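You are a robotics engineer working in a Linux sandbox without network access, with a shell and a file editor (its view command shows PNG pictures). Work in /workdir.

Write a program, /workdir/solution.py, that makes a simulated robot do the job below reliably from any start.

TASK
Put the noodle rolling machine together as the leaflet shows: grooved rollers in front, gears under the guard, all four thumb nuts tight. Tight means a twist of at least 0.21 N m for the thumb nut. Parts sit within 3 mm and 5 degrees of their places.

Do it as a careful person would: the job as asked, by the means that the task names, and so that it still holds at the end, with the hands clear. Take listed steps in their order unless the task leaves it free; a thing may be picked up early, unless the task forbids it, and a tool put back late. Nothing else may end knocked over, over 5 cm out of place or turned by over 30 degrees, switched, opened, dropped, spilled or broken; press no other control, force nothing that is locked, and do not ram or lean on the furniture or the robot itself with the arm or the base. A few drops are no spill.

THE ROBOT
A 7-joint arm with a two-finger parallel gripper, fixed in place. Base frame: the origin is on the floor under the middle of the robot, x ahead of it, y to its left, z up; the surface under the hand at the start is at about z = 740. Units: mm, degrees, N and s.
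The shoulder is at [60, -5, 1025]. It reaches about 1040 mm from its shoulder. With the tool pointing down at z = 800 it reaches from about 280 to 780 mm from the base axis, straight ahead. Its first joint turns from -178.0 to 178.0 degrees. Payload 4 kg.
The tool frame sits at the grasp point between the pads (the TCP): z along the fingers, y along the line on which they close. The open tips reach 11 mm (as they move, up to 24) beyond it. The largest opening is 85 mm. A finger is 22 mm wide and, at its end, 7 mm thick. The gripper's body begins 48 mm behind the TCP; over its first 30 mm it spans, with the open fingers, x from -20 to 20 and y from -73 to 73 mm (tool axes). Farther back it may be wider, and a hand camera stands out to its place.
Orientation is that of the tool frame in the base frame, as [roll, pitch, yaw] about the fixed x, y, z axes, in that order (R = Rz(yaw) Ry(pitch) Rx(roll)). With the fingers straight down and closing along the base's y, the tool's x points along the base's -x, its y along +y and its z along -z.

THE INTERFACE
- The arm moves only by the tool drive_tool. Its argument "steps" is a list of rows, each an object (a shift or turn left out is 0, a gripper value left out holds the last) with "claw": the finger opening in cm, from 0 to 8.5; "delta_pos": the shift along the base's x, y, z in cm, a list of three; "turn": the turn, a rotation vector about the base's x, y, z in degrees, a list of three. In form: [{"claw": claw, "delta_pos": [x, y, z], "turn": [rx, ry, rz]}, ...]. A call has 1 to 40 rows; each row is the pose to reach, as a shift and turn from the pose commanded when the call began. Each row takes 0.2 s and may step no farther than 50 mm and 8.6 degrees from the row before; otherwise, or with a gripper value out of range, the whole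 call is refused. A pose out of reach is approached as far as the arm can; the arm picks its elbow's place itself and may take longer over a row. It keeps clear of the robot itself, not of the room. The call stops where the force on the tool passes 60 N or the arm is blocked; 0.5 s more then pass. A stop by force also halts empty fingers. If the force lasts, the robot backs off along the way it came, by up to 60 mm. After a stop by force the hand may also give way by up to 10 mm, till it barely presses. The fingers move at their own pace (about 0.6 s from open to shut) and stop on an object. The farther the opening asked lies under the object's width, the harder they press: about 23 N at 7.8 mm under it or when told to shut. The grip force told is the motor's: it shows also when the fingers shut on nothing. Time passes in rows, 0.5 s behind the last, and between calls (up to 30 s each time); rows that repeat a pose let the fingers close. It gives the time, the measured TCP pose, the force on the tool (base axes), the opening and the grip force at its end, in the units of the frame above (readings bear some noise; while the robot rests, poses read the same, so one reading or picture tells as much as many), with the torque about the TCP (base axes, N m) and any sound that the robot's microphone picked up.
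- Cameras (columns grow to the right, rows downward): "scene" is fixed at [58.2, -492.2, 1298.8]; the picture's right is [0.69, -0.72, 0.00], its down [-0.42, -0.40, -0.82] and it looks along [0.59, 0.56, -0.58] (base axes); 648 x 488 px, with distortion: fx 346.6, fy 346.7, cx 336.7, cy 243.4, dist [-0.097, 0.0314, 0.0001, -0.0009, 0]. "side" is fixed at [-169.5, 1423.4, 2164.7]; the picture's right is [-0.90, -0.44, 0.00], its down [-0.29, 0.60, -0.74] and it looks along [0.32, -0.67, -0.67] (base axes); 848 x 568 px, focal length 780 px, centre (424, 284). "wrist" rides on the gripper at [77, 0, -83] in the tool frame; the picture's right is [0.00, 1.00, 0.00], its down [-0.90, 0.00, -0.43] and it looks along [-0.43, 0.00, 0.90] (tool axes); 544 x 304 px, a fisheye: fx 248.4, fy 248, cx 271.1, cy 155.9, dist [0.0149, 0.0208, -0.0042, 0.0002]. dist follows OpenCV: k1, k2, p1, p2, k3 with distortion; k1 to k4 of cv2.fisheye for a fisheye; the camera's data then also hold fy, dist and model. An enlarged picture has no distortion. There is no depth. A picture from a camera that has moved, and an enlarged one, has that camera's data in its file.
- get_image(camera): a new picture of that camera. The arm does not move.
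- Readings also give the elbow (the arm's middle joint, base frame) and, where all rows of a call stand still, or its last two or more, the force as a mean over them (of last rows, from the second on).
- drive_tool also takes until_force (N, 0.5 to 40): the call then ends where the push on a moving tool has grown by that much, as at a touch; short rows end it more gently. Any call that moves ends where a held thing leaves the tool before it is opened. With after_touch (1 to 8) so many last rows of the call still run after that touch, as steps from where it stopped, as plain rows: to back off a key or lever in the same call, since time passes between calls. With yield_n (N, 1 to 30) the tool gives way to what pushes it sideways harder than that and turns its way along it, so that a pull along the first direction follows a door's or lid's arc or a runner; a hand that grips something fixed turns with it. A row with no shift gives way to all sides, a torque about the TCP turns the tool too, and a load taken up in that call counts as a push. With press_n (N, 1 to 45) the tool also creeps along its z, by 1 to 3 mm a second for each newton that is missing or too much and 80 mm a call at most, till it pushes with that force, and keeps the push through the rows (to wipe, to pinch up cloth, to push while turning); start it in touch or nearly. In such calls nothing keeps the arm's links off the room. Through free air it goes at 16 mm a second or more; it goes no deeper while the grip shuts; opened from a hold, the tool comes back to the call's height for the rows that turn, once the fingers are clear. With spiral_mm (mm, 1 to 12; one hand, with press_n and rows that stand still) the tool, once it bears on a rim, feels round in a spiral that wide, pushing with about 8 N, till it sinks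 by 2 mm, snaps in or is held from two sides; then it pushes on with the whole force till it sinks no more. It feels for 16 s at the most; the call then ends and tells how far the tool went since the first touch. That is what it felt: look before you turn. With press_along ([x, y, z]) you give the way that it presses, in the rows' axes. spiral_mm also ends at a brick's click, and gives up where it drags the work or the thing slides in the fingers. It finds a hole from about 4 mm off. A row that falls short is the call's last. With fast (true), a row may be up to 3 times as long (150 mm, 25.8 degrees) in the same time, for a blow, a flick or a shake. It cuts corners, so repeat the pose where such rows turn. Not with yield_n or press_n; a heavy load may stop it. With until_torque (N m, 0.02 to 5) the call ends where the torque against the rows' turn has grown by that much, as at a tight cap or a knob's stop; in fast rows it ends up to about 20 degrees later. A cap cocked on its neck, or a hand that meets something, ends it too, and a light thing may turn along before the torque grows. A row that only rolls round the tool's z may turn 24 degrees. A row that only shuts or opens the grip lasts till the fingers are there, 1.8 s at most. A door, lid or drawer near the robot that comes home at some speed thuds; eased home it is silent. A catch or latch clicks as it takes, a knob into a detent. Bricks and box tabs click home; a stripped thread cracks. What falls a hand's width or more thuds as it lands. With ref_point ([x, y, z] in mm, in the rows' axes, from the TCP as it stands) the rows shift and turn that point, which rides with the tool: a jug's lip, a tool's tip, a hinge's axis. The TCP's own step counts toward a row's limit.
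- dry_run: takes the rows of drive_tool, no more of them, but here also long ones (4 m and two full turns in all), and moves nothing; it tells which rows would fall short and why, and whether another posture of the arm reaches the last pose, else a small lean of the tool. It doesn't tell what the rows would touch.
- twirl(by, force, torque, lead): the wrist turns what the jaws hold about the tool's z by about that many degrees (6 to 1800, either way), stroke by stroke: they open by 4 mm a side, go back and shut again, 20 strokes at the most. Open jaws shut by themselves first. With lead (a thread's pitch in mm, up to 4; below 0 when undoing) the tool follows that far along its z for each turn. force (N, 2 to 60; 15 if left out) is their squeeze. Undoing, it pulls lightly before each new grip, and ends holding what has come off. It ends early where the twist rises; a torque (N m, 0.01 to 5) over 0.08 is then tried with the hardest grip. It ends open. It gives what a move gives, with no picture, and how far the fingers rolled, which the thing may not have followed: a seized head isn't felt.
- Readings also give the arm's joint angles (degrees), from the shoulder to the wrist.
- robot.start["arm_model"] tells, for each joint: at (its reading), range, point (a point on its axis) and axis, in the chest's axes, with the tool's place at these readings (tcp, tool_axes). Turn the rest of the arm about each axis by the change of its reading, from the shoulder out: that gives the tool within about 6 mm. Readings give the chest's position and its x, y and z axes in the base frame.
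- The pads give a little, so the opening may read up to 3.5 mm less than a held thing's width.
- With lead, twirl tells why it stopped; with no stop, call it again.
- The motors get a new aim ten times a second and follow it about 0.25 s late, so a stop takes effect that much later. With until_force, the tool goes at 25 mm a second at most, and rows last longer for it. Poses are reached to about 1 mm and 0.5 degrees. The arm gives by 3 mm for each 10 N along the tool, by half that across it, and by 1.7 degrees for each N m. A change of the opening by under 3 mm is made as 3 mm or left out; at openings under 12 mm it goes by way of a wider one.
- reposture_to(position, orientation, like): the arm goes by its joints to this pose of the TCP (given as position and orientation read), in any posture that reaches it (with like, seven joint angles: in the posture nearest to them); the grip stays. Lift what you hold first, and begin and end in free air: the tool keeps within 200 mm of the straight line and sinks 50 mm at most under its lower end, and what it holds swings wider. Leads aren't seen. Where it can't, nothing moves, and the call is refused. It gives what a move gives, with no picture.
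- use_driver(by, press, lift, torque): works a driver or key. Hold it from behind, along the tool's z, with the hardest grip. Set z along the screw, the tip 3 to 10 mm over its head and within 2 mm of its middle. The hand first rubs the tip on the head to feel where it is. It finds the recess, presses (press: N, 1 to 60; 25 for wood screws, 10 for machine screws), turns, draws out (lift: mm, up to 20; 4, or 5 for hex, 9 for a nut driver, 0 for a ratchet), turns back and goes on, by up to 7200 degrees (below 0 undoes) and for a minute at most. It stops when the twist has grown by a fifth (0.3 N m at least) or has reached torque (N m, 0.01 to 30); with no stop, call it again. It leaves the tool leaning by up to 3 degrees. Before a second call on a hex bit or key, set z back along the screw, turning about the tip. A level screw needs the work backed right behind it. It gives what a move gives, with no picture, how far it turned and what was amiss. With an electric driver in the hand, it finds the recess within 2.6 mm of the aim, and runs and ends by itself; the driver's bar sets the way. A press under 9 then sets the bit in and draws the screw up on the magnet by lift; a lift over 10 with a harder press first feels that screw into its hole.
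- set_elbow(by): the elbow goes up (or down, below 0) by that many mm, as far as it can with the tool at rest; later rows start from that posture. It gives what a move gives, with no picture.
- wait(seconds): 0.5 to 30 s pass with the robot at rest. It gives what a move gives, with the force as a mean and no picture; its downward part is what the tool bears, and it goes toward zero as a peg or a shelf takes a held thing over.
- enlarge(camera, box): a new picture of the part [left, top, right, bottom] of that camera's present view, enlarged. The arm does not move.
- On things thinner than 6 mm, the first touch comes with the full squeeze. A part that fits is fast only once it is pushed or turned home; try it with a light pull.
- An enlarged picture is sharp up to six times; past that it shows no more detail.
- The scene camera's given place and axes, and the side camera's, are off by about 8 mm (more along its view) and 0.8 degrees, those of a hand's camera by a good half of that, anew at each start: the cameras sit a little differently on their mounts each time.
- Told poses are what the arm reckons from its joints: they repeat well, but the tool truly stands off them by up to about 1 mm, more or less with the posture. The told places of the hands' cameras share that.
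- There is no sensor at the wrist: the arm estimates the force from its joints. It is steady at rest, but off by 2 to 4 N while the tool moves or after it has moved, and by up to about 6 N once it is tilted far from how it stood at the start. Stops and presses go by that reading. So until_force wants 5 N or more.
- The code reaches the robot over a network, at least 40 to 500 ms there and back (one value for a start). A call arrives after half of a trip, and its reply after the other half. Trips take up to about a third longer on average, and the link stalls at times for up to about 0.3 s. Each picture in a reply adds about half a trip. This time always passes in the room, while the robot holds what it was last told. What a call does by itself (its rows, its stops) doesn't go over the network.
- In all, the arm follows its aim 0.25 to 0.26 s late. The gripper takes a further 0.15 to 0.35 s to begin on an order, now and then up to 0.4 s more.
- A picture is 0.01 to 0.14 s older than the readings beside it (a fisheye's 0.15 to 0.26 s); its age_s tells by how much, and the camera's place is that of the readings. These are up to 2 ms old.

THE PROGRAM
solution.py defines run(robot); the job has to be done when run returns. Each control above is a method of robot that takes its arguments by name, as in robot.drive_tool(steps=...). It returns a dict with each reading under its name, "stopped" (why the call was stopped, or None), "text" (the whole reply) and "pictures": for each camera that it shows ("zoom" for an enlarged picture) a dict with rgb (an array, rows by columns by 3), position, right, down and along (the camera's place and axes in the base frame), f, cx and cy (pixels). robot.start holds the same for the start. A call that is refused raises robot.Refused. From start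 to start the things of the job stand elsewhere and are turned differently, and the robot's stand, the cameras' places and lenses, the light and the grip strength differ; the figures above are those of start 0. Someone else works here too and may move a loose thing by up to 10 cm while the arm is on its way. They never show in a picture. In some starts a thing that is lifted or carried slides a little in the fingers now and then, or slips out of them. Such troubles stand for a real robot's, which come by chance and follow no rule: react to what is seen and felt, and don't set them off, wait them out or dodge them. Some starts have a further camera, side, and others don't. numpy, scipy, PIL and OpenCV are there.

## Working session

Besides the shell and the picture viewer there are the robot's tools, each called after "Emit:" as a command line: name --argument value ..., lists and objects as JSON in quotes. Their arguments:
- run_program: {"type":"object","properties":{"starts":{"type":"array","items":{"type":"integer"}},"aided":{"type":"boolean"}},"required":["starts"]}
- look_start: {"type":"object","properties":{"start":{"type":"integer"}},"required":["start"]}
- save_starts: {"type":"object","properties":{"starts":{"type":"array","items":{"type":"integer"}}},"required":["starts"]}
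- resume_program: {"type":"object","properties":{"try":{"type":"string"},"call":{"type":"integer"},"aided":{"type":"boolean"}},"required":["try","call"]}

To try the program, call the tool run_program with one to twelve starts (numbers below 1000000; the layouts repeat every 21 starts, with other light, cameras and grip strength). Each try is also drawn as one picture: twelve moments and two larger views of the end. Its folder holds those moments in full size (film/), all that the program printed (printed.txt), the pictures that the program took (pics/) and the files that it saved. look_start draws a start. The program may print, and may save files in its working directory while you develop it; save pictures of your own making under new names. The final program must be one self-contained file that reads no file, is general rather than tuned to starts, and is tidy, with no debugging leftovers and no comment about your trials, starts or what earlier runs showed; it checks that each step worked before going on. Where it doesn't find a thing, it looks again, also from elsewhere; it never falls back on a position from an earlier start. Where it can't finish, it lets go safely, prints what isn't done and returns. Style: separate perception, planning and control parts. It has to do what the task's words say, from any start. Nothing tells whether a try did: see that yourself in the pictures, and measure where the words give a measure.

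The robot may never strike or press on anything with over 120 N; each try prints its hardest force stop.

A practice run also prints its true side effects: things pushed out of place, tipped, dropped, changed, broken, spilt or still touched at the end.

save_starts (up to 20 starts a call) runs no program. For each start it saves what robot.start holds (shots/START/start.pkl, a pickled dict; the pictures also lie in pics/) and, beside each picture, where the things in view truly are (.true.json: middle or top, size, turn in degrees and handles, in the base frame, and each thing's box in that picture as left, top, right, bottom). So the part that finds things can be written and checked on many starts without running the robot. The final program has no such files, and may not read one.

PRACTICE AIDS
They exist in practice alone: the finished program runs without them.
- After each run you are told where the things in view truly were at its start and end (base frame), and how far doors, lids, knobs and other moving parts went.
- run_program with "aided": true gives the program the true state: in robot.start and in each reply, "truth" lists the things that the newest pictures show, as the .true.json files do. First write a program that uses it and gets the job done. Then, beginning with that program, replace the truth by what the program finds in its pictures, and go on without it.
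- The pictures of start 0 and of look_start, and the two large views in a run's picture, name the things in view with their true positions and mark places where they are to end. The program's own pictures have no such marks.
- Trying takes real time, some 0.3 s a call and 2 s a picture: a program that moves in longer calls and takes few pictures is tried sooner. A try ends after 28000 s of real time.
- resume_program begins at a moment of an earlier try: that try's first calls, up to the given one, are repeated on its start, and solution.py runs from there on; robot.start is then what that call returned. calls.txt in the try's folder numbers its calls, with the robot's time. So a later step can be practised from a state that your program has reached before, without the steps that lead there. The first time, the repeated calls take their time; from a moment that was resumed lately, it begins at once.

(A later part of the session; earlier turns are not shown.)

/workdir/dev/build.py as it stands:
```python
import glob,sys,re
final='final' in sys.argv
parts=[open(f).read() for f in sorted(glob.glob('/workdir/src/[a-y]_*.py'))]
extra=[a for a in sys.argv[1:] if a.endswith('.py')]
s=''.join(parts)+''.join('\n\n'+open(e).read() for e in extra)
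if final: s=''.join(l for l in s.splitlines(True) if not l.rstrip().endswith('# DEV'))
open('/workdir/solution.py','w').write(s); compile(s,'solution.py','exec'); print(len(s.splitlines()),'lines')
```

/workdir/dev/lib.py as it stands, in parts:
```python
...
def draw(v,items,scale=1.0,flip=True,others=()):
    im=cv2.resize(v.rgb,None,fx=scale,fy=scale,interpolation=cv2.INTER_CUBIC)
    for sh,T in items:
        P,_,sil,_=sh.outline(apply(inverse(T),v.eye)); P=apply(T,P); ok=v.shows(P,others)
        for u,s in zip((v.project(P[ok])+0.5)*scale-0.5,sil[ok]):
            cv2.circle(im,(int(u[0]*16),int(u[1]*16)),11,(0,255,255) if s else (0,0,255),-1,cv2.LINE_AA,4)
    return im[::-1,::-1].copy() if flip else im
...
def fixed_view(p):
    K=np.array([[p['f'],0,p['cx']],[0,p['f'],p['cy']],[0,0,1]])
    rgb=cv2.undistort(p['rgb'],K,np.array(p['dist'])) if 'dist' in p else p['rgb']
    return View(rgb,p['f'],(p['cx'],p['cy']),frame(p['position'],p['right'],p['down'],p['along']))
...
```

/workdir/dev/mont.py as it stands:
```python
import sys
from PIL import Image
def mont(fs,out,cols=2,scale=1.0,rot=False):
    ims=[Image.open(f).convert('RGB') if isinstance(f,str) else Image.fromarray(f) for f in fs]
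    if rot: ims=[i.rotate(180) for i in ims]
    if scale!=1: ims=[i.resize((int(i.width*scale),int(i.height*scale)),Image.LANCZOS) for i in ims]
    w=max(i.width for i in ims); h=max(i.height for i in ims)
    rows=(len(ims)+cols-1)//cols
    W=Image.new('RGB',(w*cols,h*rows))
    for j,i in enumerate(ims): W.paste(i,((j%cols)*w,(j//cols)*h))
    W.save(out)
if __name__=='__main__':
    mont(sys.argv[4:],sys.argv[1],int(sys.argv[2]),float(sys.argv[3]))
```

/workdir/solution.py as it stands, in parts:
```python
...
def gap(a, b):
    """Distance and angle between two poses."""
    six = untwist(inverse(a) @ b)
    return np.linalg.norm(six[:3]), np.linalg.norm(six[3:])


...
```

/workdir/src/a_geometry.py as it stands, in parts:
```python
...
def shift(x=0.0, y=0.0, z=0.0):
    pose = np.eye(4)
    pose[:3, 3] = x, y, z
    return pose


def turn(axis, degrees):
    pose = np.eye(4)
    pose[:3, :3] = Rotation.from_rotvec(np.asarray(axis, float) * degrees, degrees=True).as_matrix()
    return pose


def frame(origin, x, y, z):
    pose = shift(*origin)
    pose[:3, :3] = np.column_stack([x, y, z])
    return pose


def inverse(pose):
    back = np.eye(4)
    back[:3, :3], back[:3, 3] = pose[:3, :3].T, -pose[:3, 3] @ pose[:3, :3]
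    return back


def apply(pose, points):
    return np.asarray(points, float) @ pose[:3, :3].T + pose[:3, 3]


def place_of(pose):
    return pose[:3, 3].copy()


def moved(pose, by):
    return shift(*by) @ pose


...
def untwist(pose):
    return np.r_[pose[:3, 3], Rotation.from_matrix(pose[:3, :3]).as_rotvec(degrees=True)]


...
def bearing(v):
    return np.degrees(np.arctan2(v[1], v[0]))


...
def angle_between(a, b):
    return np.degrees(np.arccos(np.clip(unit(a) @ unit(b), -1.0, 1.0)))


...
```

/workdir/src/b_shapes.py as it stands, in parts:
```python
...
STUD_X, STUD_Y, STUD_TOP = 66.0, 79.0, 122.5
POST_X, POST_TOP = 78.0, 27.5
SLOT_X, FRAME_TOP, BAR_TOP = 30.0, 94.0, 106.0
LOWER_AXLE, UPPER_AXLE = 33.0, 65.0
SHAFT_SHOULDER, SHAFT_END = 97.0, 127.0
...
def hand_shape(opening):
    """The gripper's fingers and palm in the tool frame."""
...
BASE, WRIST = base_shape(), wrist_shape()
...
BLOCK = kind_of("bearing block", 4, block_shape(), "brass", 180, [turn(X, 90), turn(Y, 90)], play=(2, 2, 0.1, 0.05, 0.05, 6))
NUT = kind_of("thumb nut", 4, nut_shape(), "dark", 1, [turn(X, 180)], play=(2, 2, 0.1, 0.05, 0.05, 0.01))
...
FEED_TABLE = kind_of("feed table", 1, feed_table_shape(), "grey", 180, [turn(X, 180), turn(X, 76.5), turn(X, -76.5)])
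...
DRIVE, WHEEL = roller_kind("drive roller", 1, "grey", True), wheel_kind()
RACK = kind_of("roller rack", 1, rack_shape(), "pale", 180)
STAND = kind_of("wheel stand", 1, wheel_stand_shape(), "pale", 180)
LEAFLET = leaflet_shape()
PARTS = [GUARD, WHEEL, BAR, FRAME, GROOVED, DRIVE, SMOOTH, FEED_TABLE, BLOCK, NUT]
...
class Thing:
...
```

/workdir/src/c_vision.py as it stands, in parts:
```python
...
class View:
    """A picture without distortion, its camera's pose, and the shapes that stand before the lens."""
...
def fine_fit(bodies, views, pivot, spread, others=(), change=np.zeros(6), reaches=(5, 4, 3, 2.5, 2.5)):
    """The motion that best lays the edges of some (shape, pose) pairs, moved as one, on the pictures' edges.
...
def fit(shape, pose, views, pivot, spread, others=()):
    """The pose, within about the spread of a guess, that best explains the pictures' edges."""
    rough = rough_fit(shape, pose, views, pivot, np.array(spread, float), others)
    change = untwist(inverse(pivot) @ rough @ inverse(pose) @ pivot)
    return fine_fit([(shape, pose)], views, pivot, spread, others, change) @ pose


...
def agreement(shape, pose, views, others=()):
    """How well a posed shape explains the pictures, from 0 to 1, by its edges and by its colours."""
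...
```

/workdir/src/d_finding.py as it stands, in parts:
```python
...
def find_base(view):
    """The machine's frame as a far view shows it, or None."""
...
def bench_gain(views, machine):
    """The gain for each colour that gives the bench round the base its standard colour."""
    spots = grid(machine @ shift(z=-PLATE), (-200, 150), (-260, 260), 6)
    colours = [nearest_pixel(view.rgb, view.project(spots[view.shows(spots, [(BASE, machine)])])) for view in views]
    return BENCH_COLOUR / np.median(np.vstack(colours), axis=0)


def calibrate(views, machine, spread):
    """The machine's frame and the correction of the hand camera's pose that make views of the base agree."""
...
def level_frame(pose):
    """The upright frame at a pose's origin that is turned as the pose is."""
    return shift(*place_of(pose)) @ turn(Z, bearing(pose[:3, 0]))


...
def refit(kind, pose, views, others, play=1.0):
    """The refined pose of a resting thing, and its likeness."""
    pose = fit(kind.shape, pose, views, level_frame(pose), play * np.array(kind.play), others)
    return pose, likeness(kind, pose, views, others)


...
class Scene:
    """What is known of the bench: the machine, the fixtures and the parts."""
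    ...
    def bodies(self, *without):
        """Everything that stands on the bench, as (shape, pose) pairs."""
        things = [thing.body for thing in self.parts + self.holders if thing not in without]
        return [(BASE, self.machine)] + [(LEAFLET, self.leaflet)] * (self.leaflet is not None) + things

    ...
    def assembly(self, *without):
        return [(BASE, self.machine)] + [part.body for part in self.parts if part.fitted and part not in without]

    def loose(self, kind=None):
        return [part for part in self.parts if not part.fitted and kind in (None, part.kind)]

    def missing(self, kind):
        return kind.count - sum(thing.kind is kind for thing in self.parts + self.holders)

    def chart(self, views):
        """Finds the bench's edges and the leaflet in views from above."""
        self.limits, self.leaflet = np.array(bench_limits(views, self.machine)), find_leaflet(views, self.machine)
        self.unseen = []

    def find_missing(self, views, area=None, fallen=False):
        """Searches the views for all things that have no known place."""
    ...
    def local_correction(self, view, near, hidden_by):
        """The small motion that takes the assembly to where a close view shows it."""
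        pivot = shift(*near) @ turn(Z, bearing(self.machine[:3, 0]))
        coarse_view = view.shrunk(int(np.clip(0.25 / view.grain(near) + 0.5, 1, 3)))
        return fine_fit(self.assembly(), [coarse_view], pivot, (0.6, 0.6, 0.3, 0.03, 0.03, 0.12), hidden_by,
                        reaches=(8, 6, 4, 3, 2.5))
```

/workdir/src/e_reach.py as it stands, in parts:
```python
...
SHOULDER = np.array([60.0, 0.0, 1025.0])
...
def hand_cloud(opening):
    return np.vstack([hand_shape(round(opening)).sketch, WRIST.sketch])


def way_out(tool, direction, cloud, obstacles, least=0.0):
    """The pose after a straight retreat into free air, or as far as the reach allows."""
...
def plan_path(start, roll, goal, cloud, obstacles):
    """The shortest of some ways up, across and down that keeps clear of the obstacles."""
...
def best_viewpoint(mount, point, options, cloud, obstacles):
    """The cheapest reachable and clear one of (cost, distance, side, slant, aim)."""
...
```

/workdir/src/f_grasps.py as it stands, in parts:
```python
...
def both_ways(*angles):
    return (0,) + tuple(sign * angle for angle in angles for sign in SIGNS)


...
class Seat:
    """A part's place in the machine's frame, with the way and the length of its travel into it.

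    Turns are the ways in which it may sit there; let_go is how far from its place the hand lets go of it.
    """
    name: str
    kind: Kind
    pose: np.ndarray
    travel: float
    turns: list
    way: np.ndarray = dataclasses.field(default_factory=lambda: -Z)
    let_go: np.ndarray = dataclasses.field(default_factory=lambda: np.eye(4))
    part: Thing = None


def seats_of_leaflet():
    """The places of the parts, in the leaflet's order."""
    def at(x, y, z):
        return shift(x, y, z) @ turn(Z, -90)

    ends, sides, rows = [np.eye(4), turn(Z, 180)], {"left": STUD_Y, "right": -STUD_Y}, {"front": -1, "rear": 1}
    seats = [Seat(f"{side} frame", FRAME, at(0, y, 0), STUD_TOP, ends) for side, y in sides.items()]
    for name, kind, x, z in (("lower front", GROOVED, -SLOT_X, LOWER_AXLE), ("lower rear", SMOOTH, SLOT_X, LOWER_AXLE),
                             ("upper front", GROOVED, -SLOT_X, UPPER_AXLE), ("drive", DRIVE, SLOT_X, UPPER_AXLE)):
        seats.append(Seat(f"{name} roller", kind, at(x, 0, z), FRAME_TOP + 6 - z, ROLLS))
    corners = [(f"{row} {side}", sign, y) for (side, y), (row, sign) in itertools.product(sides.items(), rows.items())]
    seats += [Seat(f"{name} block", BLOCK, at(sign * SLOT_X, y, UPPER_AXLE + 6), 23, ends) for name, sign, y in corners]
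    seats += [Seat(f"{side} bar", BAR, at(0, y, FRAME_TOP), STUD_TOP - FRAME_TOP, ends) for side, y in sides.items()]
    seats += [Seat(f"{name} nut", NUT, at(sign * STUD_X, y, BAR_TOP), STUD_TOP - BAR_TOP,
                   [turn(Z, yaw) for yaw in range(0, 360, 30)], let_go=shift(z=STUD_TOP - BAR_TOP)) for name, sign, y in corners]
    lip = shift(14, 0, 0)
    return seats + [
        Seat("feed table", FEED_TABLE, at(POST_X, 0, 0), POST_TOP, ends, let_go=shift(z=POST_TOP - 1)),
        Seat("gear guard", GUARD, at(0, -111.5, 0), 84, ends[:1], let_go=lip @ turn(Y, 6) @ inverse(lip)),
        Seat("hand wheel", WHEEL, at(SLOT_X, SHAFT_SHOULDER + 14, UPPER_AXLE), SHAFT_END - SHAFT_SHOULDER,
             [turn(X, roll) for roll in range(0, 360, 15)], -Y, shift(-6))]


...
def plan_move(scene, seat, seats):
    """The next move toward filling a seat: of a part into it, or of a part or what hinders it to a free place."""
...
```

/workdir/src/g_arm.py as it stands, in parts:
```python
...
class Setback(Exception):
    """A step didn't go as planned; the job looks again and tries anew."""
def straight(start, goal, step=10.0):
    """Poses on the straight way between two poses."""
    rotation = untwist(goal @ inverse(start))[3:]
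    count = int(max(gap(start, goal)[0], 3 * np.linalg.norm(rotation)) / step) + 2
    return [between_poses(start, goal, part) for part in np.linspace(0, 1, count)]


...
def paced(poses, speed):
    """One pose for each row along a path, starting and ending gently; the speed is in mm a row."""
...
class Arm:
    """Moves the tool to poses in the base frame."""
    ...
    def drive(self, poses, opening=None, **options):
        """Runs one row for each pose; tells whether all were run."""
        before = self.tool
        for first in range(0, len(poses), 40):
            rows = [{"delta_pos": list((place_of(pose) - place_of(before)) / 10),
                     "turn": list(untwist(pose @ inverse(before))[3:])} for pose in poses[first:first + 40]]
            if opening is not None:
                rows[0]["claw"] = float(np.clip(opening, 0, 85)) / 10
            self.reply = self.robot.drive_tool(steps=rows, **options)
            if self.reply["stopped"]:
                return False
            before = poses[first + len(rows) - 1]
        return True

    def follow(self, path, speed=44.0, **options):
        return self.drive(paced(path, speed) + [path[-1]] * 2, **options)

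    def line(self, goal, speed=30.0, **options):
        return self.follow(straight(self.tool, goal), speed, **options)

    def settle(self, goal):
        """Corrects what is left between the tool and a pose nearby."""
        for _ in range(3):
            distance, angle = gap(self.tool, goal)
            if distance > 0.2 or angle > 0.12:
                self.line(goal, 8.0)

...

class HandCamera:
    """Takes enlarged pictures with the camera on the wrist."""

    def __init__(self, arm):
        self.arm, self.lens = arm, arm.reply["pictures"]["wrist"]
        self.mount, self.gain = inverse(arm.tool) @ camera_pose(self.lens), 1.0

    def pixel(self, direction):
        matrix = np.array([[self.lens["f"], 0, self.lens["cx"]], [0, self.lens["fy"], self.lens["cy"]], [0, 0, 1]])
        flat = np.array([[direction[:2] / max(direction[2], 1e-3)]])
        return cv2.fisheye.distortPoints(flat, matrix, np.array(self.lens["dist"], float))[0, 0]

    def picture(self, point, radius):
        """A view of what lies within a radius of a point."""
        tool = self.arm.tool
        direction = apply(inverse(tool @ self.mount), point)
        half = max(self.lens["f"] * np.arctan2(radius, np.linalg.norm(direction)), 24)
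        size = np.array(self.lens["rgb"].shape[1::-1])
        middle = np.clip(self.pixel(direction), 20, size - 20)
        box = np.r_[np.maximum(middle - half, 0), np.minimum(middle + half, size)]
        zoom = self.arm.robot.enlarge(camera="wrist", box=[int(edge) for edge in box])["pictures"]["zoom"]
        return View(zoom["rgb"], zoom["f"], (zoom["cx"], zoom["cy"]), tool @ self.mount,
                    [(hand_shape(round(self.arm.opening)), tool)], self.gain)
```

```bash
cd /workdir; python - <<'E'
p='src/g_arm.py'; s=open(p).read()
a=s.index('    def settle('); b=s.index('class HandCamera')
s=s[:a]+'''    def slide(self, by, speed, **options):
        """Shifts the tool without turning it."""
        count, tool = int(np.ceil(np.linalg.norm(by) / speed)), self.tool
        return self.drive([moved(tool, by * min(1.0, row / max(count, 1))) for row in range(1, count + 2)], **options)

    def aim(self, goal, point):
        """Goes to a pose nearby, and corrects until a point that rides with the tool is where that pose puts it."""
        self.line(goal, 12.0)
        for _ in range(2):
            if gap(self.tool, goal)[1] > 0.27:
                self.line(goal, 12.0)
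        for _ in range(4):
            error = apply(goal, point) - apply(self.tool, point)
            if np.linalg.norm(error) > 0.42:
                self.slide(error, 2.0)

    def set_opening(self, opening):
        self.drive([self.tool] * 3, opening)


'''+s[b:]
s=s.replace('''"turn": list(untwist(pose @ inverse(before))[3:])}''','''"turn": list(np.round(untwist(pose @ inverse(before))[3:], 4))}''')
open(p,'w').write(s)
p='src/f_grasps.py'; s=open(p).read()
s=s.replace('''    """A part's place in the machine's frame, with the way and the length of its travel into it.

    Turns are the ways in which it may sit there; let_go is how far from its place the hand lets go of it.
    """''','''    """A part's place in the machine's frame, and how the part gets there.

    The part may sit there with any of the turns. The hand lets go of it at let_go from that place, after
    a travel along the way from where it enters. The guide is the seat of the part that it goes on.
    """''')
s=s.replace("    part: Thing = None\n",'''    guide: "Seat" = None
    part: Thing = None

    def nominal(self, machine, pose):
        """The allowed pose that is nearest to a given one, in the machine's frame."""
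        return min((self.pose @ spin for spin in self.turns), key=lambda place: gap(machine @ place, pose)[1])
''')
s=s.replace('''    seats += [Seat(f"{name} block", BLOCK, at(sign * SLOT_X, y, UPPER_AXLE + 6), 23, ends) for name, sign, y in corners]''','''    drive = seats[-1]
    seats += [Seat(f"{name} block", BLOCK, at(sign * SLOT_X, y, UPPER_AXLE + 6), 23, ends, guide=seats[y < 0])
              for name, sign, y in corners]''')
s=s.replace("BAR_TOP), STUD_TOP - BAR_TOP,\n","BAR_TOP), 0,\n").replace("at(POST_X, 0, 0), POST_TOP, ends","at(POST_X, 0, 0), 1, ends").replace("UPPER_AXLE), SHAFT_END - SHAFT_SHOULDER,\n","UPPER_AXLE), 24,\n").replace("-Y, shift(-6))]","-Y, shift(-6), drive)]")
open(p,'w').write(s)
E
cat > src/h_job.py <<'E'


# ======================================================================================
# Control: the job
# ======================================================================================

CALIBRATION_VIEWS = [(135, 45, 330), (100, 10, 260), (60, 45, 380), (20, 20, 300), (-20, 0, 380), (-60, 40, 280),
                     (-100, 15, 400), (-135, 45, 320)]
SURVEY_POINTS = [(-110, -450), (230, -450), (230, -150), (-110, -150), (-110, 150), (230, 150), (230, 450), (-110, 450)]
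NUT_TORQUE, THREAD_PITCH = 0.3, 1.25


class Job:
    """Looks, picks and places until the machine is together."""

    def __init__(self, robot):
        self.arm = Arm(robot)
        self.camera = HandCamera(self.arm)
        self.scene, self.seats = None, seats_of_leaflet()
        self.held, self.hold = None, None

    # ---- moving through free air ----

    def cloud(self):
        points = hand_cloud(self.arm.opening)
        return np.vstack([points, apply(self.hold, self.held.part.kind.shape.sketch)]) if self.held else points

    def surroundings(self):
        return self.scene.surroundings(*([self.held.part] if self.held else []))

    def check_grip(self):
        if self.held and self.arm.opening < max(self.held.grasp.width - 6, 0.3):
            raise Setback(f"the {self.held.part.kind.name} slipped out of the fingers")

    def must(self, arrived, what):
        self.check_grip()
        if not arrived:
            raise Setback(f"{what}: {self.arm.reply['stopped']}")

    def travel(self, goal):
        path = plan_path(self.arm.tool, self.arm.roll, goal, self.cloud(), self.surroundings())
        if path is None:
            raise Setback("no free path")
        self.must(self.arm.follow(path, 34.0 if self.held else 44.0), "stopped on the way")

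    def withdraw(self, direction, least=0.0):
        goal = way_out(self.arm.tool, direction, self.cloud(), self.surroundings(), least)
        by = place_of(goal) - place_of(self.arm.tool)
        self.must(self.arm.drive(paced(straight(self.arm.tool, moved(self.arm.tool, by)), 20.0) + [goal]), "stopped while withdrawing")

    # ---- looking ----

    def view_from(self, point, radius, options):
        tool = best_viewpoint(self.camera.mount, point, options, self.cloud(), self.surroundings())
        if tool is None:
            return []
        self.travel(tool)
        return [self.camera.picture(point, radius)]

    def view_from_above(self, point, radius, distance, side=0):
        sides = bearing(point - SHOULDER) + side
        return self.view_from(point, radius, [(abs(slant) / 10 + abs(turned) / 40 + more / 50, distance + more, sides + turned, slant, 18)
                                              for slant in range(-45, 31, 5) for turned in both_ways(30, 60) for more in (0, 100)])

    def measure_base(self):
        """Finds the base, and calibrates the hand camera on it."""
        self.scene = Scene(find_base(fixed_view(self.arm.reply["pictures"]["scene"])))
        middle, views = apply(self.scene.machine, (0, -10, 40)), []
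        for side, slant, distance in CALIBRATION_VIEWS[::1 if self.arm.roll > 0 else -1]:
            side += bearing(middle - SHOULDER)
            views += self.view_from(middle, 165, [(less / 20 + more / 60 + abs(turned) / 20, distance + more, side + turned, slant - less, 25)
                                                  for less in (0, 10, 20, 30) for more in (0, 50, 100) for turned in both_ways(15)])
        self.camera.gain = bench_gain(views, self.scene.machine)
        for view in views:
            view.gain = self.camera.gain
        for spread in (10, 4):
            self.scene.machine, correction = calibrate(views, self.scene.machine, spread)
            self.camera.mount = self.camera.mount @ correction
            for view in views:
                view.pose = view.pose @ correction

    def survey(self):
        views = []
        for x, y in SURVEY_POINTS:
            views += self.view_from_above(apply(self.scene.bench, (x, y, 0)), 275, 540)
        self.scene.chart(views)
        self.scene.find_missing(views)
        dump('survey', views, self.scene.bodies())  # DEV

    def observe(self, part):
        """Measures a loose part anew from where the hand is; tells whether it lies as was thought."""
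        view = self.camera.picture(part.middle, part.kind.shape.radius + 12)
        pose, merit = refit(part.kind, part.pose, [view], self.scene.bodies(part))
        note('  see', part.kind.name, '%.2f' % merit, untwist(inverse(part.pose) @ pose))  # DEV
        dump('see', [view], [(part.kind.shape, pose)])  # DEV
        if merit < 0.5:
            raise Setback(f"the {part.kind.name} isn't where it was")
        part.pose = pose

    def measure_hold(self):
        """Measures how the held part sits in the fingers."""
        kind, tool = self.held.part.kind, self.arm.tool
        view = self.camera.picture(apply(tool @ self.hold, kind.shape.middle), kind.shape.radius + 5)
        pose = fit(kind.shape, tool @ self.hold, [view], tool, (1.5, 0.5, 1.0, 0.5, 1.5, 0.5))
        merit = agreement(kind.shape, pose, [view])
        note('  hold %.2f' % merit, untwist(inverse(tool) @ pose @ inverse(self.hold)), 'width', self.arm.opening, 'F', self.arm.force)  # DEV
        dump('hold', [view], [(kind.shape, pose)])  # DEV
        self.hold = inverse(tool) @ pose

    def machine_near(self, seat):
        """The machine's frame as the hand camera shows it round a seat."""
        scene, target = self.scene, place_of(self.scene.machine @ seat.pose)
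        hidden_by = [(self.held.part.kind.shape, self.arm.tool @ self.hold)] + [part.body for part in scene.loose() if part is not self.held.part]
        if seat.guide is None:
            view = self.camera.picture((target + place_of(scene.machine)) / 2 + 20 * Z, 150)
            correction = scene.local_correction(view, target, hidden_by)
            dump('machine', [view], [(s, correction @ p) for s, p in scene.assembly()])  # DEV
            machine = correction @ scene.machine
        else:
            guide = seat.guide.part
            view = self.camera.picture(target + 15 * Z, 70)
            pivot = shift(*target) @ turn(Z, bearing(scene.machine[:3, 0]))
            pose = fine_fit([guide.body], [view], pivot, (0.7, 0.7, 0.3, 0.03, 0.03, 0.2), hidden_by + scene.assembly(guide), reaches=(8, 6, 4, 3, 2.5)) @ guide.pose
            dump('machine', [view], [(guide.kind.shape, pose)])  # DEV
            machine = pose @ inverse(seat.guide.nominal(scene.machine, pose))
        note('  machine', untwist(inverse(scene.machine @ shift(*place_of(seat.pose))) @ machine @ shift(*place_of(seat.pose))))  # DEV
        return machine

    def inspect(self, seat, part):
        """Measures a part in its seat; tells whether it sits within its tolerance."""
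        scene, others = self.scene, self.scene.bodies(part)
        nominal = scene.machine @ seat.nominal(scene.machine, part.pose)
        view = self.camera.picture(apply(nominal, part.kind.shape.middle), part.kind.shape.radius + 25)
        spread = np.array(part.kind.play) * [0.4, 0.4, 0, 0, 0, 0.3] + [0, 0, 0.8, 0.3, 0.3, 0]
        pose = fit(part.kind.shape, nominal, [view], level_frame(nominal), spread, others)
        merit = agreement(part.kind.shape, pose, [view], others)
        note('  inspect %.2f' % merit, untwist(inverse(nominal) @ pose))  # DEV
        dump('inspect', [view], [(part.kind.shape, pose)], others)  # DEV
        part.pose = pose
        return merit > 0.45

    # ---- handling ----

    def pick(self, move):
        arm, part = self.arm, move.part
        arm.set_opening(move.opening)
        tool = part.pose @ move.grasp.tool
        self.travel(way_out(tool, -tool[:3, 2], self.cloud(), self.surroundings(), 80))
        self.observe(part)
        tool = part.pose @ move.grasp.tool
        arm.line(tool @ shift(z=-45), 20.0)
        self.must(arm.slide(place_of(tool) - place_of(arm.tool), 5.0, until_force=8), "touched something while reaching")
        note('  at grasp', untwist(inverse(tool) @ arm.tool))  # DEV
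        arm.set_opening(0)
        note('  closed', arm.opening, arm.reply['gripper_force'], untwist(inverse(tool) @ arm.tool), arm.force)  # DEV
        if abs(arm.opening - move.grasp.width + 1.5) > 3.5:
            arm.set_opening(move.opening)
            raise Setback(f"the grasp on the {part.kind.name} failed")
        miss = place_of(inverse(arm.tool) @ tool) * [1, 0, 1]
        self.held, self.hold = move, shift(*miss) @ inverse(move.grasp.tool)
        self.withdraw(Z, 20)

    def release(self, opening):
        self.held.part.pose = self.arm.tool @ self.hold
        self.arm.set_opening(opening)
        self.held = None

    def push_along(self, way, goal, beyond, speed, force):
        """Slides along a way to so far beyond a pose, or till it is blocked; gives what is left to that pose."""
        def left():
            return (place_of(goal) - place_of(self.arm.tool)) @ way

        if left() + beyond > 0.3:
            self.arm.slide((left() + beyond) * way, speed, until_force=force)
        note('    push left %.1f' % left(), 'off', (inverse(goal) @ self.arm.tool)[:3, 3], 'F', self.arm.force, self.arm.reply['stopped'])  # DEV
        self.check_grip()
        return left()

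    def set_down(self, goal):
        arm, width = self.arm, self.held.grasp.width
        self.travel(way_out(goal @ inverse(self.hold), Z, self.cloud(), self.surroundings(), 30))
        self.measure_hold()
        tool = goal @ inverse(self.hold)
        arm.line(moved(tool, 10 * Z), 15.0)
        self.push_along(-Z, tool, 1.5, 1.5, 6)
        self.release(width + 14)
        self.withdraw(-arm.tool[:3, 2], 40)

    def enter(self, move):
        """Brings the held part into its seat as far as the hand takes it."""
        arm, seat = self.arm, move.seat
        way = self.scene.machine[:3, :3] @ seat.way
        before = moved(move.goal @ inverse(self.hold), -(seat.travel + 10) * way)
        self.travel(way_out(before, Z, self.cloud(), self.surroundings()))
        self.measure_hold()
        goal = self.machine_near(seat) @ inverse(self.scene.machine) @ move.goal
        tool = goal @ inverse(self.hold)
        if abs(way[2]) < 0.5:
            arm.line(moved(tool, -(seat.travel + 10) * way), 15.0)
        arm.aim(moved(tool, -(seat.travel + 3) * way), place_of(self.hold))
        note('  aimed', untwist(inverse(moved(goal, -(seat.travel + 3) * way)) @ arm.tool @ self.hold))  # DEV
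        bite = max(seat.travel - 6, 0)
        if self.push_along(way, tool, -bite + 2 * (seat.kind is NUT), 1.2, 6) > bite + 3:
            raise Setback(f"the {seat.name} doesn't go in")
        if seat.travel > 6:
            self.push_along(way, tool, -3, 4.0, 14)
            if self.push_along(way, tool, 1.5 * (seat.kind is not WHEEL), 1.0, 6) > 2.5:
                raise Setback(f"the {seat.name} is stuck on its way in")

    def tighten(self):
        arm = self.arm
        for _ in range(6):
            arm.reply = arm.robot.twirl(by=1800, force=15, torque=NUT_TORQUE, lead=THREAD_PITCH)
            note('  twirl', apply(inverse(self.scene.machine), place_of(arm.tool)), {k: v for k, v in arm.reply.items() if k not in ('text', 'truth', 'pictures', 'chest axes', 'chest position', 'elbow', 'position')}, arm.reply['text'][:300] if _ == 0 else '')  # DEV
            if arm.reply["stopped"]:
                break

    def install(self, move):
        seat, part = move.seat, move.part
        self.enter(move)
        if seat.kind is NUT:
            self.tighten()
        self.release(move.grasp.width + (4 if seat.kind is FEED_TABLE else 8))
        part.pose = self.scene.machine @ seat.nominal(self.scene.machine, part.pose)
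        self.withdraw(-self.arm.tool[:3, 2], 60)
        if not self.inspect(seat, part):
            raise Setback(f"the {seat.name} isn't seen in its place")
        seat.part, part.fitted = part, True

    def fill(self, seat):
        while seat.part is None:
            move = plan_move(self.scene, seat, self.seats)
            if move is None:
                raise Setback(f"no way is found to fetch the {seat.name}")
            note(seat.name, '<-', move.part.kind.name, 'seat' if move.seat else 'bench', 'w', move.grasp.width, move.opening, 'lean %.0f' % angle_between((move.part.pose @ move.grasp.tool)[:3, 2], -Z), 't', self.arm.reply['time_s'])  # DEV
            self.pick(move)
            if move.seat:
                self.install(move)
            else:
                self.set_down(move.goal)
E
cat > dev/x_dev.py <<'E'
import pickle, os, traceback
np.set_printoptions(precision=2, suppress=True, linewidth=250)
COUNT=[0]; CALLS=[0]; LOG=[]
def note(*a):
    LOG.append(' '.join(str(x) for x in a)); open('log.txt','a').write('[%d] %s\n'%(CALLS[0],LOG[-1]))
KINDS={k.name:k for k in PARTS+[RACK,STAND]}
SHAPES={id(k.shape):k.name for k in KINDS.values()}; SHAPES[id(BASE)]='base'; SHAPES[id(LEAFLET)]='leaflet'
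def dump(tag,views,bodies,others=()):
    os.makedirs('d',exist_ok=True)
    for v in views:
        COUNT[0]+=1; name='d/%03d_%d_%s'%(COUNT[0],CALLS[0],tag)
        pk=lambda L:[(SHAPES.get(id(s)),p) for s,p in L if id(s) in SHAPES]
        pickle.dump(dict(png=cv2.imencode('.png',v.rgb)[1],f=v.focal,c=v.centre,pose=v.pose,gain=v.gain,tool=v.screens[0][1],opening=2*abs(v.screens[0][0].solids[2].middle[1])-7.3,bodies=pk(bodies),others=pk(others)),open(name+'.pkl','wb'))
class Counted:
    def __init__(s,r): s.r=r; s.start=r.start; s.Refused=r.Refused
    def __getattr__(s,n):
        f=getattr(s.r,n)
        def g(**k):
            CALLS[0]+=1; out=f(**k)
            snd=[l for l in out.get('text','').splitlines() if 'sound' in l.lower() or 'heard' in l.lower()]
            if snd: note('   SOUND',snd)
            return out
        return g
def save_state(job):
    sc=job.scene; idx={id(p):i for i,p in enumerate(sc.parts)}
    os.makedirs('s',exist_ok=True)
    pickle.dump(dict(machine=sc.machine,limits=sc.limits,leaflet=sc.leaflet,parts=[(p.kind.name,p.pose,p.fitted) for p in sc.parts],holders=[(p.kind.name,p.pose,False) for p in sc.holders],
        seats=[idx.get(id(s.part)) for s in job.seats],mount=job.camera.mount,gain=job.camera.gain,lens=job.camera.lens,reply={k:v for k,v in job.arm.reply.items() if k!='pictures'},calls=CALLS[0]),open('s/%d.pkl'%CALLS[0],'wb'))
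def load_state(robot,path):
    d=pickle.load(open(path,'rb')); job=Job.__new__(Job); job.arm=Arm(robot); job.arm.reply=d['reply']
    cam=job.camera=HandCamera.__new__(HandCamera); cam.arm,cam.lens,cam.mount,cam.gain=job.arm,d['lens'],d['mount'],d['gain']
    sc=job.scene=Scene(d['machine']); sc.limits,sc.leaflet,sc.unseen=d['limits'],d['leaflet'],[]
    sc.parts=[Thing(KINDS[n],p,f) for n,p,f in d['parts']]; sc.holders=[Thing(KINDS[n],p) for n,p,f in d['holders']]
    job.seats=seats_of_leaflet(); job.held=job.hold=None
    for s,i in zip(job.seats,d['seats']): s.part=None if i is None else sc.parts[i]
    CALLS[0]=d['calls']
    return job
E
cat > dev/x_run.py <<'E'
def run(robot):
    robot=Counted(robot)
    try:
        if RESUME: job=load_state(robot,RESUME)
        else:
            job=Job(robot); job.measure_base(); job.survey()
            note('missing',[(k.name,job.scene.missing(k)) for k in KINDS.values() if job.scene.missing(k)])
        for seat in job.seats:
            if seat.part is None:
                save_state(job); job.fill(seat)
        save_state(job)
    except Exception:
        note(traceback.format_exc()[-700:]); note(job.arm.reply['text'][:400])
    print(LOG[-1][:200])
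E
cat > dev/b.sh <<'E'
#!/bin/bash
# b.sh [runfile] [state]
cd /workdir; echo "RESUME=$([ -n "$2" ] && echo "'/workdir/runs/$2'" || echo None)" > dev/x_cfg.py; python dev/build.py dev/x_dev.py dev/x_cfg.py dev/${1:-x_run.py}
E
chmod +x dev/b.sh; cat >> dev/lib.py <<'E'
BYNAME={k.name:k.shape for k in PARTS+[RACK,STAND]}; BYNAME.update(base=BASE,leaflet=LEAFLET)
def load_dump(f):
    d=pickle.load(open(f,'rb')); v=View(cv2.imdecode(d['png'],1),d['f'],d['c'],d['pose'],[(hand_shape(round(d['opening'])),d['tool'])],d['gain'])
    return v,[(BYNAME[n],p) for n,p in d['bodies']],[(BYNAME[n],p) for n,p in d['others']]
def note(*a): pass
def dump(*a): pass
E
cat > dev/show.py <<'E'
from lib import *
# show.py run cols scale pattern...
run=glob.glob(f'/workdir/runs/{sys.argv[1]}*')[0]; ims=[]
for pat in sys.argv[4:]:
    for f in sorted(glob.glob(f'{run}/d/{pat}*.pkl')):
        v,B,O=load_dump(f); im=np.ascontiguousarray(draw(v,B,float(sys.argv[3]),others=O)); cv2.putText(im,os.path.basename(f)[:-4],(4,14),0,0.5,(255,255,0),1); ims.append(im)
mont(ims,'/workdir/pics/a.png',int(sys.argv[2]))
E
dev/b.sh
```

```text
1772 lines
```

Emit:
run_program --starts '[1]' --aided true

```text
start 1: the program ran to its end; ended at 133 s after 58 calls; force stops 0; side effects: none; picture: runs/011_start1/film.png
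truly, at the start (base frame, mm): side frame middle [527.0, -191.0, 787.0], turned -97.0 degrees; clamp bar middle [355.0, -255.0, 746.0], turned 0.0 degrees; side frame middle [651.0, -256.0, 787.0], turned -94.0 degrees; clamp bar middle [397.0, -236.0, 746.0], turned -6.0 degrees; grooved roller middle [352.0, 271.0, 764.0], turned -70.0 degrees; grooved roller middle [410.0, 291.0, 764.0], turned -70.0 degrees; smooth roller middle [469.0, 312.0, 764.0], turned -70.0 degrees; drive roller middle [522.0, 348.0, 764.0], turned -70.0 degrees; bearing block middle [316.0, -276.0, 751.0], turned 175.0 degrees; bearing block middle [614.0, -426.0, 751.0], turned 16.0 degrees; bearing block middle [461.0, -443.0, 751.0], turned 168.0 degrees; bearing block middle [641.0, -75.0, 751.0], turned 147.0 degrees; gear guard middle [769.0, -354.0, 786.0], turned -67.0 degrees; feed table middle [630.0, 388.0, 771.0], turned -92.0 degrees; hand wheel middle [854.0, 369.0, 782.0], turned -72.0 degrees; thumb nut middle [473.0, -357.0, 747.0], turned -63.0 degrees
truly, at the end (base frame, mm): side frame middle [501.0, 79.0, 801.0], turned -90.0 degrees; clamp bar middle [355.0, -255.0, 746.0], turned 0.0 degrees; side frame middle [651.0, -256.0, 787.0], turned -94.0 degrees; clamp bar middle [397.0, -236.0, 746.0], turned -6.0 degrees; grooved roller middle [352.0, 271.0, 764.0], turned -70.0 degrees; grooved roller middle [410.0, 291.0, 764.0], turned -70.0 degrees; smooth roller middle [469.0, 312.0, 764.0], turned -70.0 degrees; drive roller middle [522.0, 348.0, 764.0], turned -70.0 degrees; bearing block middle [316.0, -276.0, 751.0], turned 175.0 degrees; bearing block middle [614.0, -426.0, 751.0], turned 16.0 degrees; bearing block middle [461.0, -443.0, 751.0], turned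 168.0 degrees; bearing block middle [641.0, -75.0, 751.0], turned 147.0 degrees; gear guard middle [769.0, -354.0, 786.0], turned -67.0 degrees; feed table middle [630.0, 388.0, 771.0], turned -92.0 degrees; hand wheel middle [854.0, 369.0, 782.0], turned -72.0 degrees; thumb nut middle [473.0, -357.0, 747.0], turned -63.0 degrees
calib 8 8 [-24.3   -0.21  -3.13   0.68   0.42  -0.6    2.23   0.24 -12.38   0.14   0.55   0.23] rms 1.22
calib 8 8 [-0.    0.01  0.02  0.01  0.   -0.   -0.    0.   -0.02 -0.    0.    0.  ] rms 1.21
time_s: 133.2
position: [645.4, -195.0, 939.7]
orientation: [179.5, -0.3, -2.9]
force: [0.2, 0.5, -1.4]
mean force: [0.18, 0.42, -1.43]
torque: [-0.13, 0.01, -0.09]
gripper_width: 31.9
gripper_force:
```

```bash
cd /workdir; ls; ls src dev runs; wc -l src/*.py; cat runs/011_start1/log.txt | tail -60
```

```text
dev
pics
runs
shots
solution.py
src
start0
dev:
b.sh
ba.py
base.py
base_fit.pkl
bases.pkl
build.py
chk.py
fit_base.py
fit_parts.py
found0.pkl
found1.pkl
found14.pkl
found17.pkl
found19.pkl
found2.pkl
found4.pkl
found5.pkl
found7.pkl
found8.pkl
lib.py
log12.pkl
mont.py
o1.txt
o2.txt
rect.py
show.py
t1.py
t2.py
t_base.py
t_det.py
t_plan.py
x_cfg.py
x_dev.py
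x_noise.py
x_run.py
x_survey.py

runs:
002_start1
003_start0
004_start12
005_start12
006_start12
007_start12
008_start0
008_start2
009_start1
009_start14
009_start17
009_start19
009_start4
009_start5
009_start7
009_start8
010_start4
011_start1

src:
a_geometry.py
b_shapes.py
c_vision.py
d_finding.py
e_reach.py
f_grasps.py
g_arm.py
h_job.py
  261 src/a_geometry.py
  201 src/b_shapes.py
  282 src/c_vision.py
  212 src/d_finding.py
  143 src/e_reach.py
  251 src/f_grasps.py
  124 src/g_arm.py
  240 src/h_job.py
 1714 total
[32] missing []
[32] left frame <- side frame seat w 18 32 lean 0 t 56.1
[35]   see side frame 0.91 [-0.25 -0.1  -0.01 -0.07  0.11  0.13]
[37]   at grasp [-0.07  0.62  0.12 -0.1   0.33  0.27]
[38]   closed 18.0 27.1 [ 0.14 -0.21 -0.68 -0.2   0.33 -0.13] [-1.5  1.   0.9]
[41]   hold 0.81 [ 0.14  0.16  1.17  0.12 -0.15  0.2 ] width 18.0 F [-0.2 -0.6 -7.5]
[42]   machine [ 0.33 -0.07  0.3  -0.02 -0.04  0.  ]
[45]   aimed [ 0.33 -0.15 -0.04  0.06 -0.11  0.25]
[46]     push left 116.9 off [   1.05   -0.06 -116.86] F [-0.3  0.2 -5.8] None
[47]     push left 2.2 off [ 0.33 -0.28 -2.16] F [ 0.4  0.2 -4.5] None
[48]     push left 1.9 off [ 0.33 -0.38 -1.86] F [-0.1  0.  -2.4] stopped in row 5: the force on the tool changed by as much as was asked; the commanded pose now lies on the row's line, as far along as the tool got
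[51]   inspect 0.93 [ 0.09 -0.8   0.47  0.43  0.02  0.24]
[51] right frame <- side frame seat w 18 32 lean 0 t 122.6
[54]   see side frame 0.85 [-0.38  0.42 -0.07  0.01  0.05  0.2 ]
[56]   at grasp [ -10.83  -60.19 -109.8    -0.44    0.31   -1.43]
[57]   closed 0.0 22.0 [ -10.17  -60.74 -109.7    -0.44    0.31   -1.43] [ 0.2  0.4 -1.4]
[58] Traceback (most recent call last):
  File "solution.py", line 1768, in run
    save_state(job); job.fill(seat)
                     ~~~~~~~~^^^^^^
  File "solution.py", line 1710, in fill
    self.pick(move)
    ~~~~~~~~~^^^^^^
  File "solution.py", line 1632, in pick
    raise Setback(f"the grasp on the {part.kind.name} failed")
<run_path>.Setback: the grasp on the side frame failed

[58] time_s: 133.2
position: [645.4, -195.0, 939.7]
orientation: [179.5, -0.3, -2.9]
force: [0.2, 0.5, -1.4]
mean force: [0.18, 0.42, -1.43]
torque: [-0.13, 0.01, -0.09]
gripper_width: 31.9
gripper_force: 0.1
joint angles: [-175.2, -69.4, -84.5, 53.4, -76.1, 105.8, 48.7]
elbow: [453.9, 44.1, 1167.0]
joints allow a turn about the tool's z of: [220.0, -120.0]
chest position: [-0.1, -0.1, 1024.9]
chest ax
```

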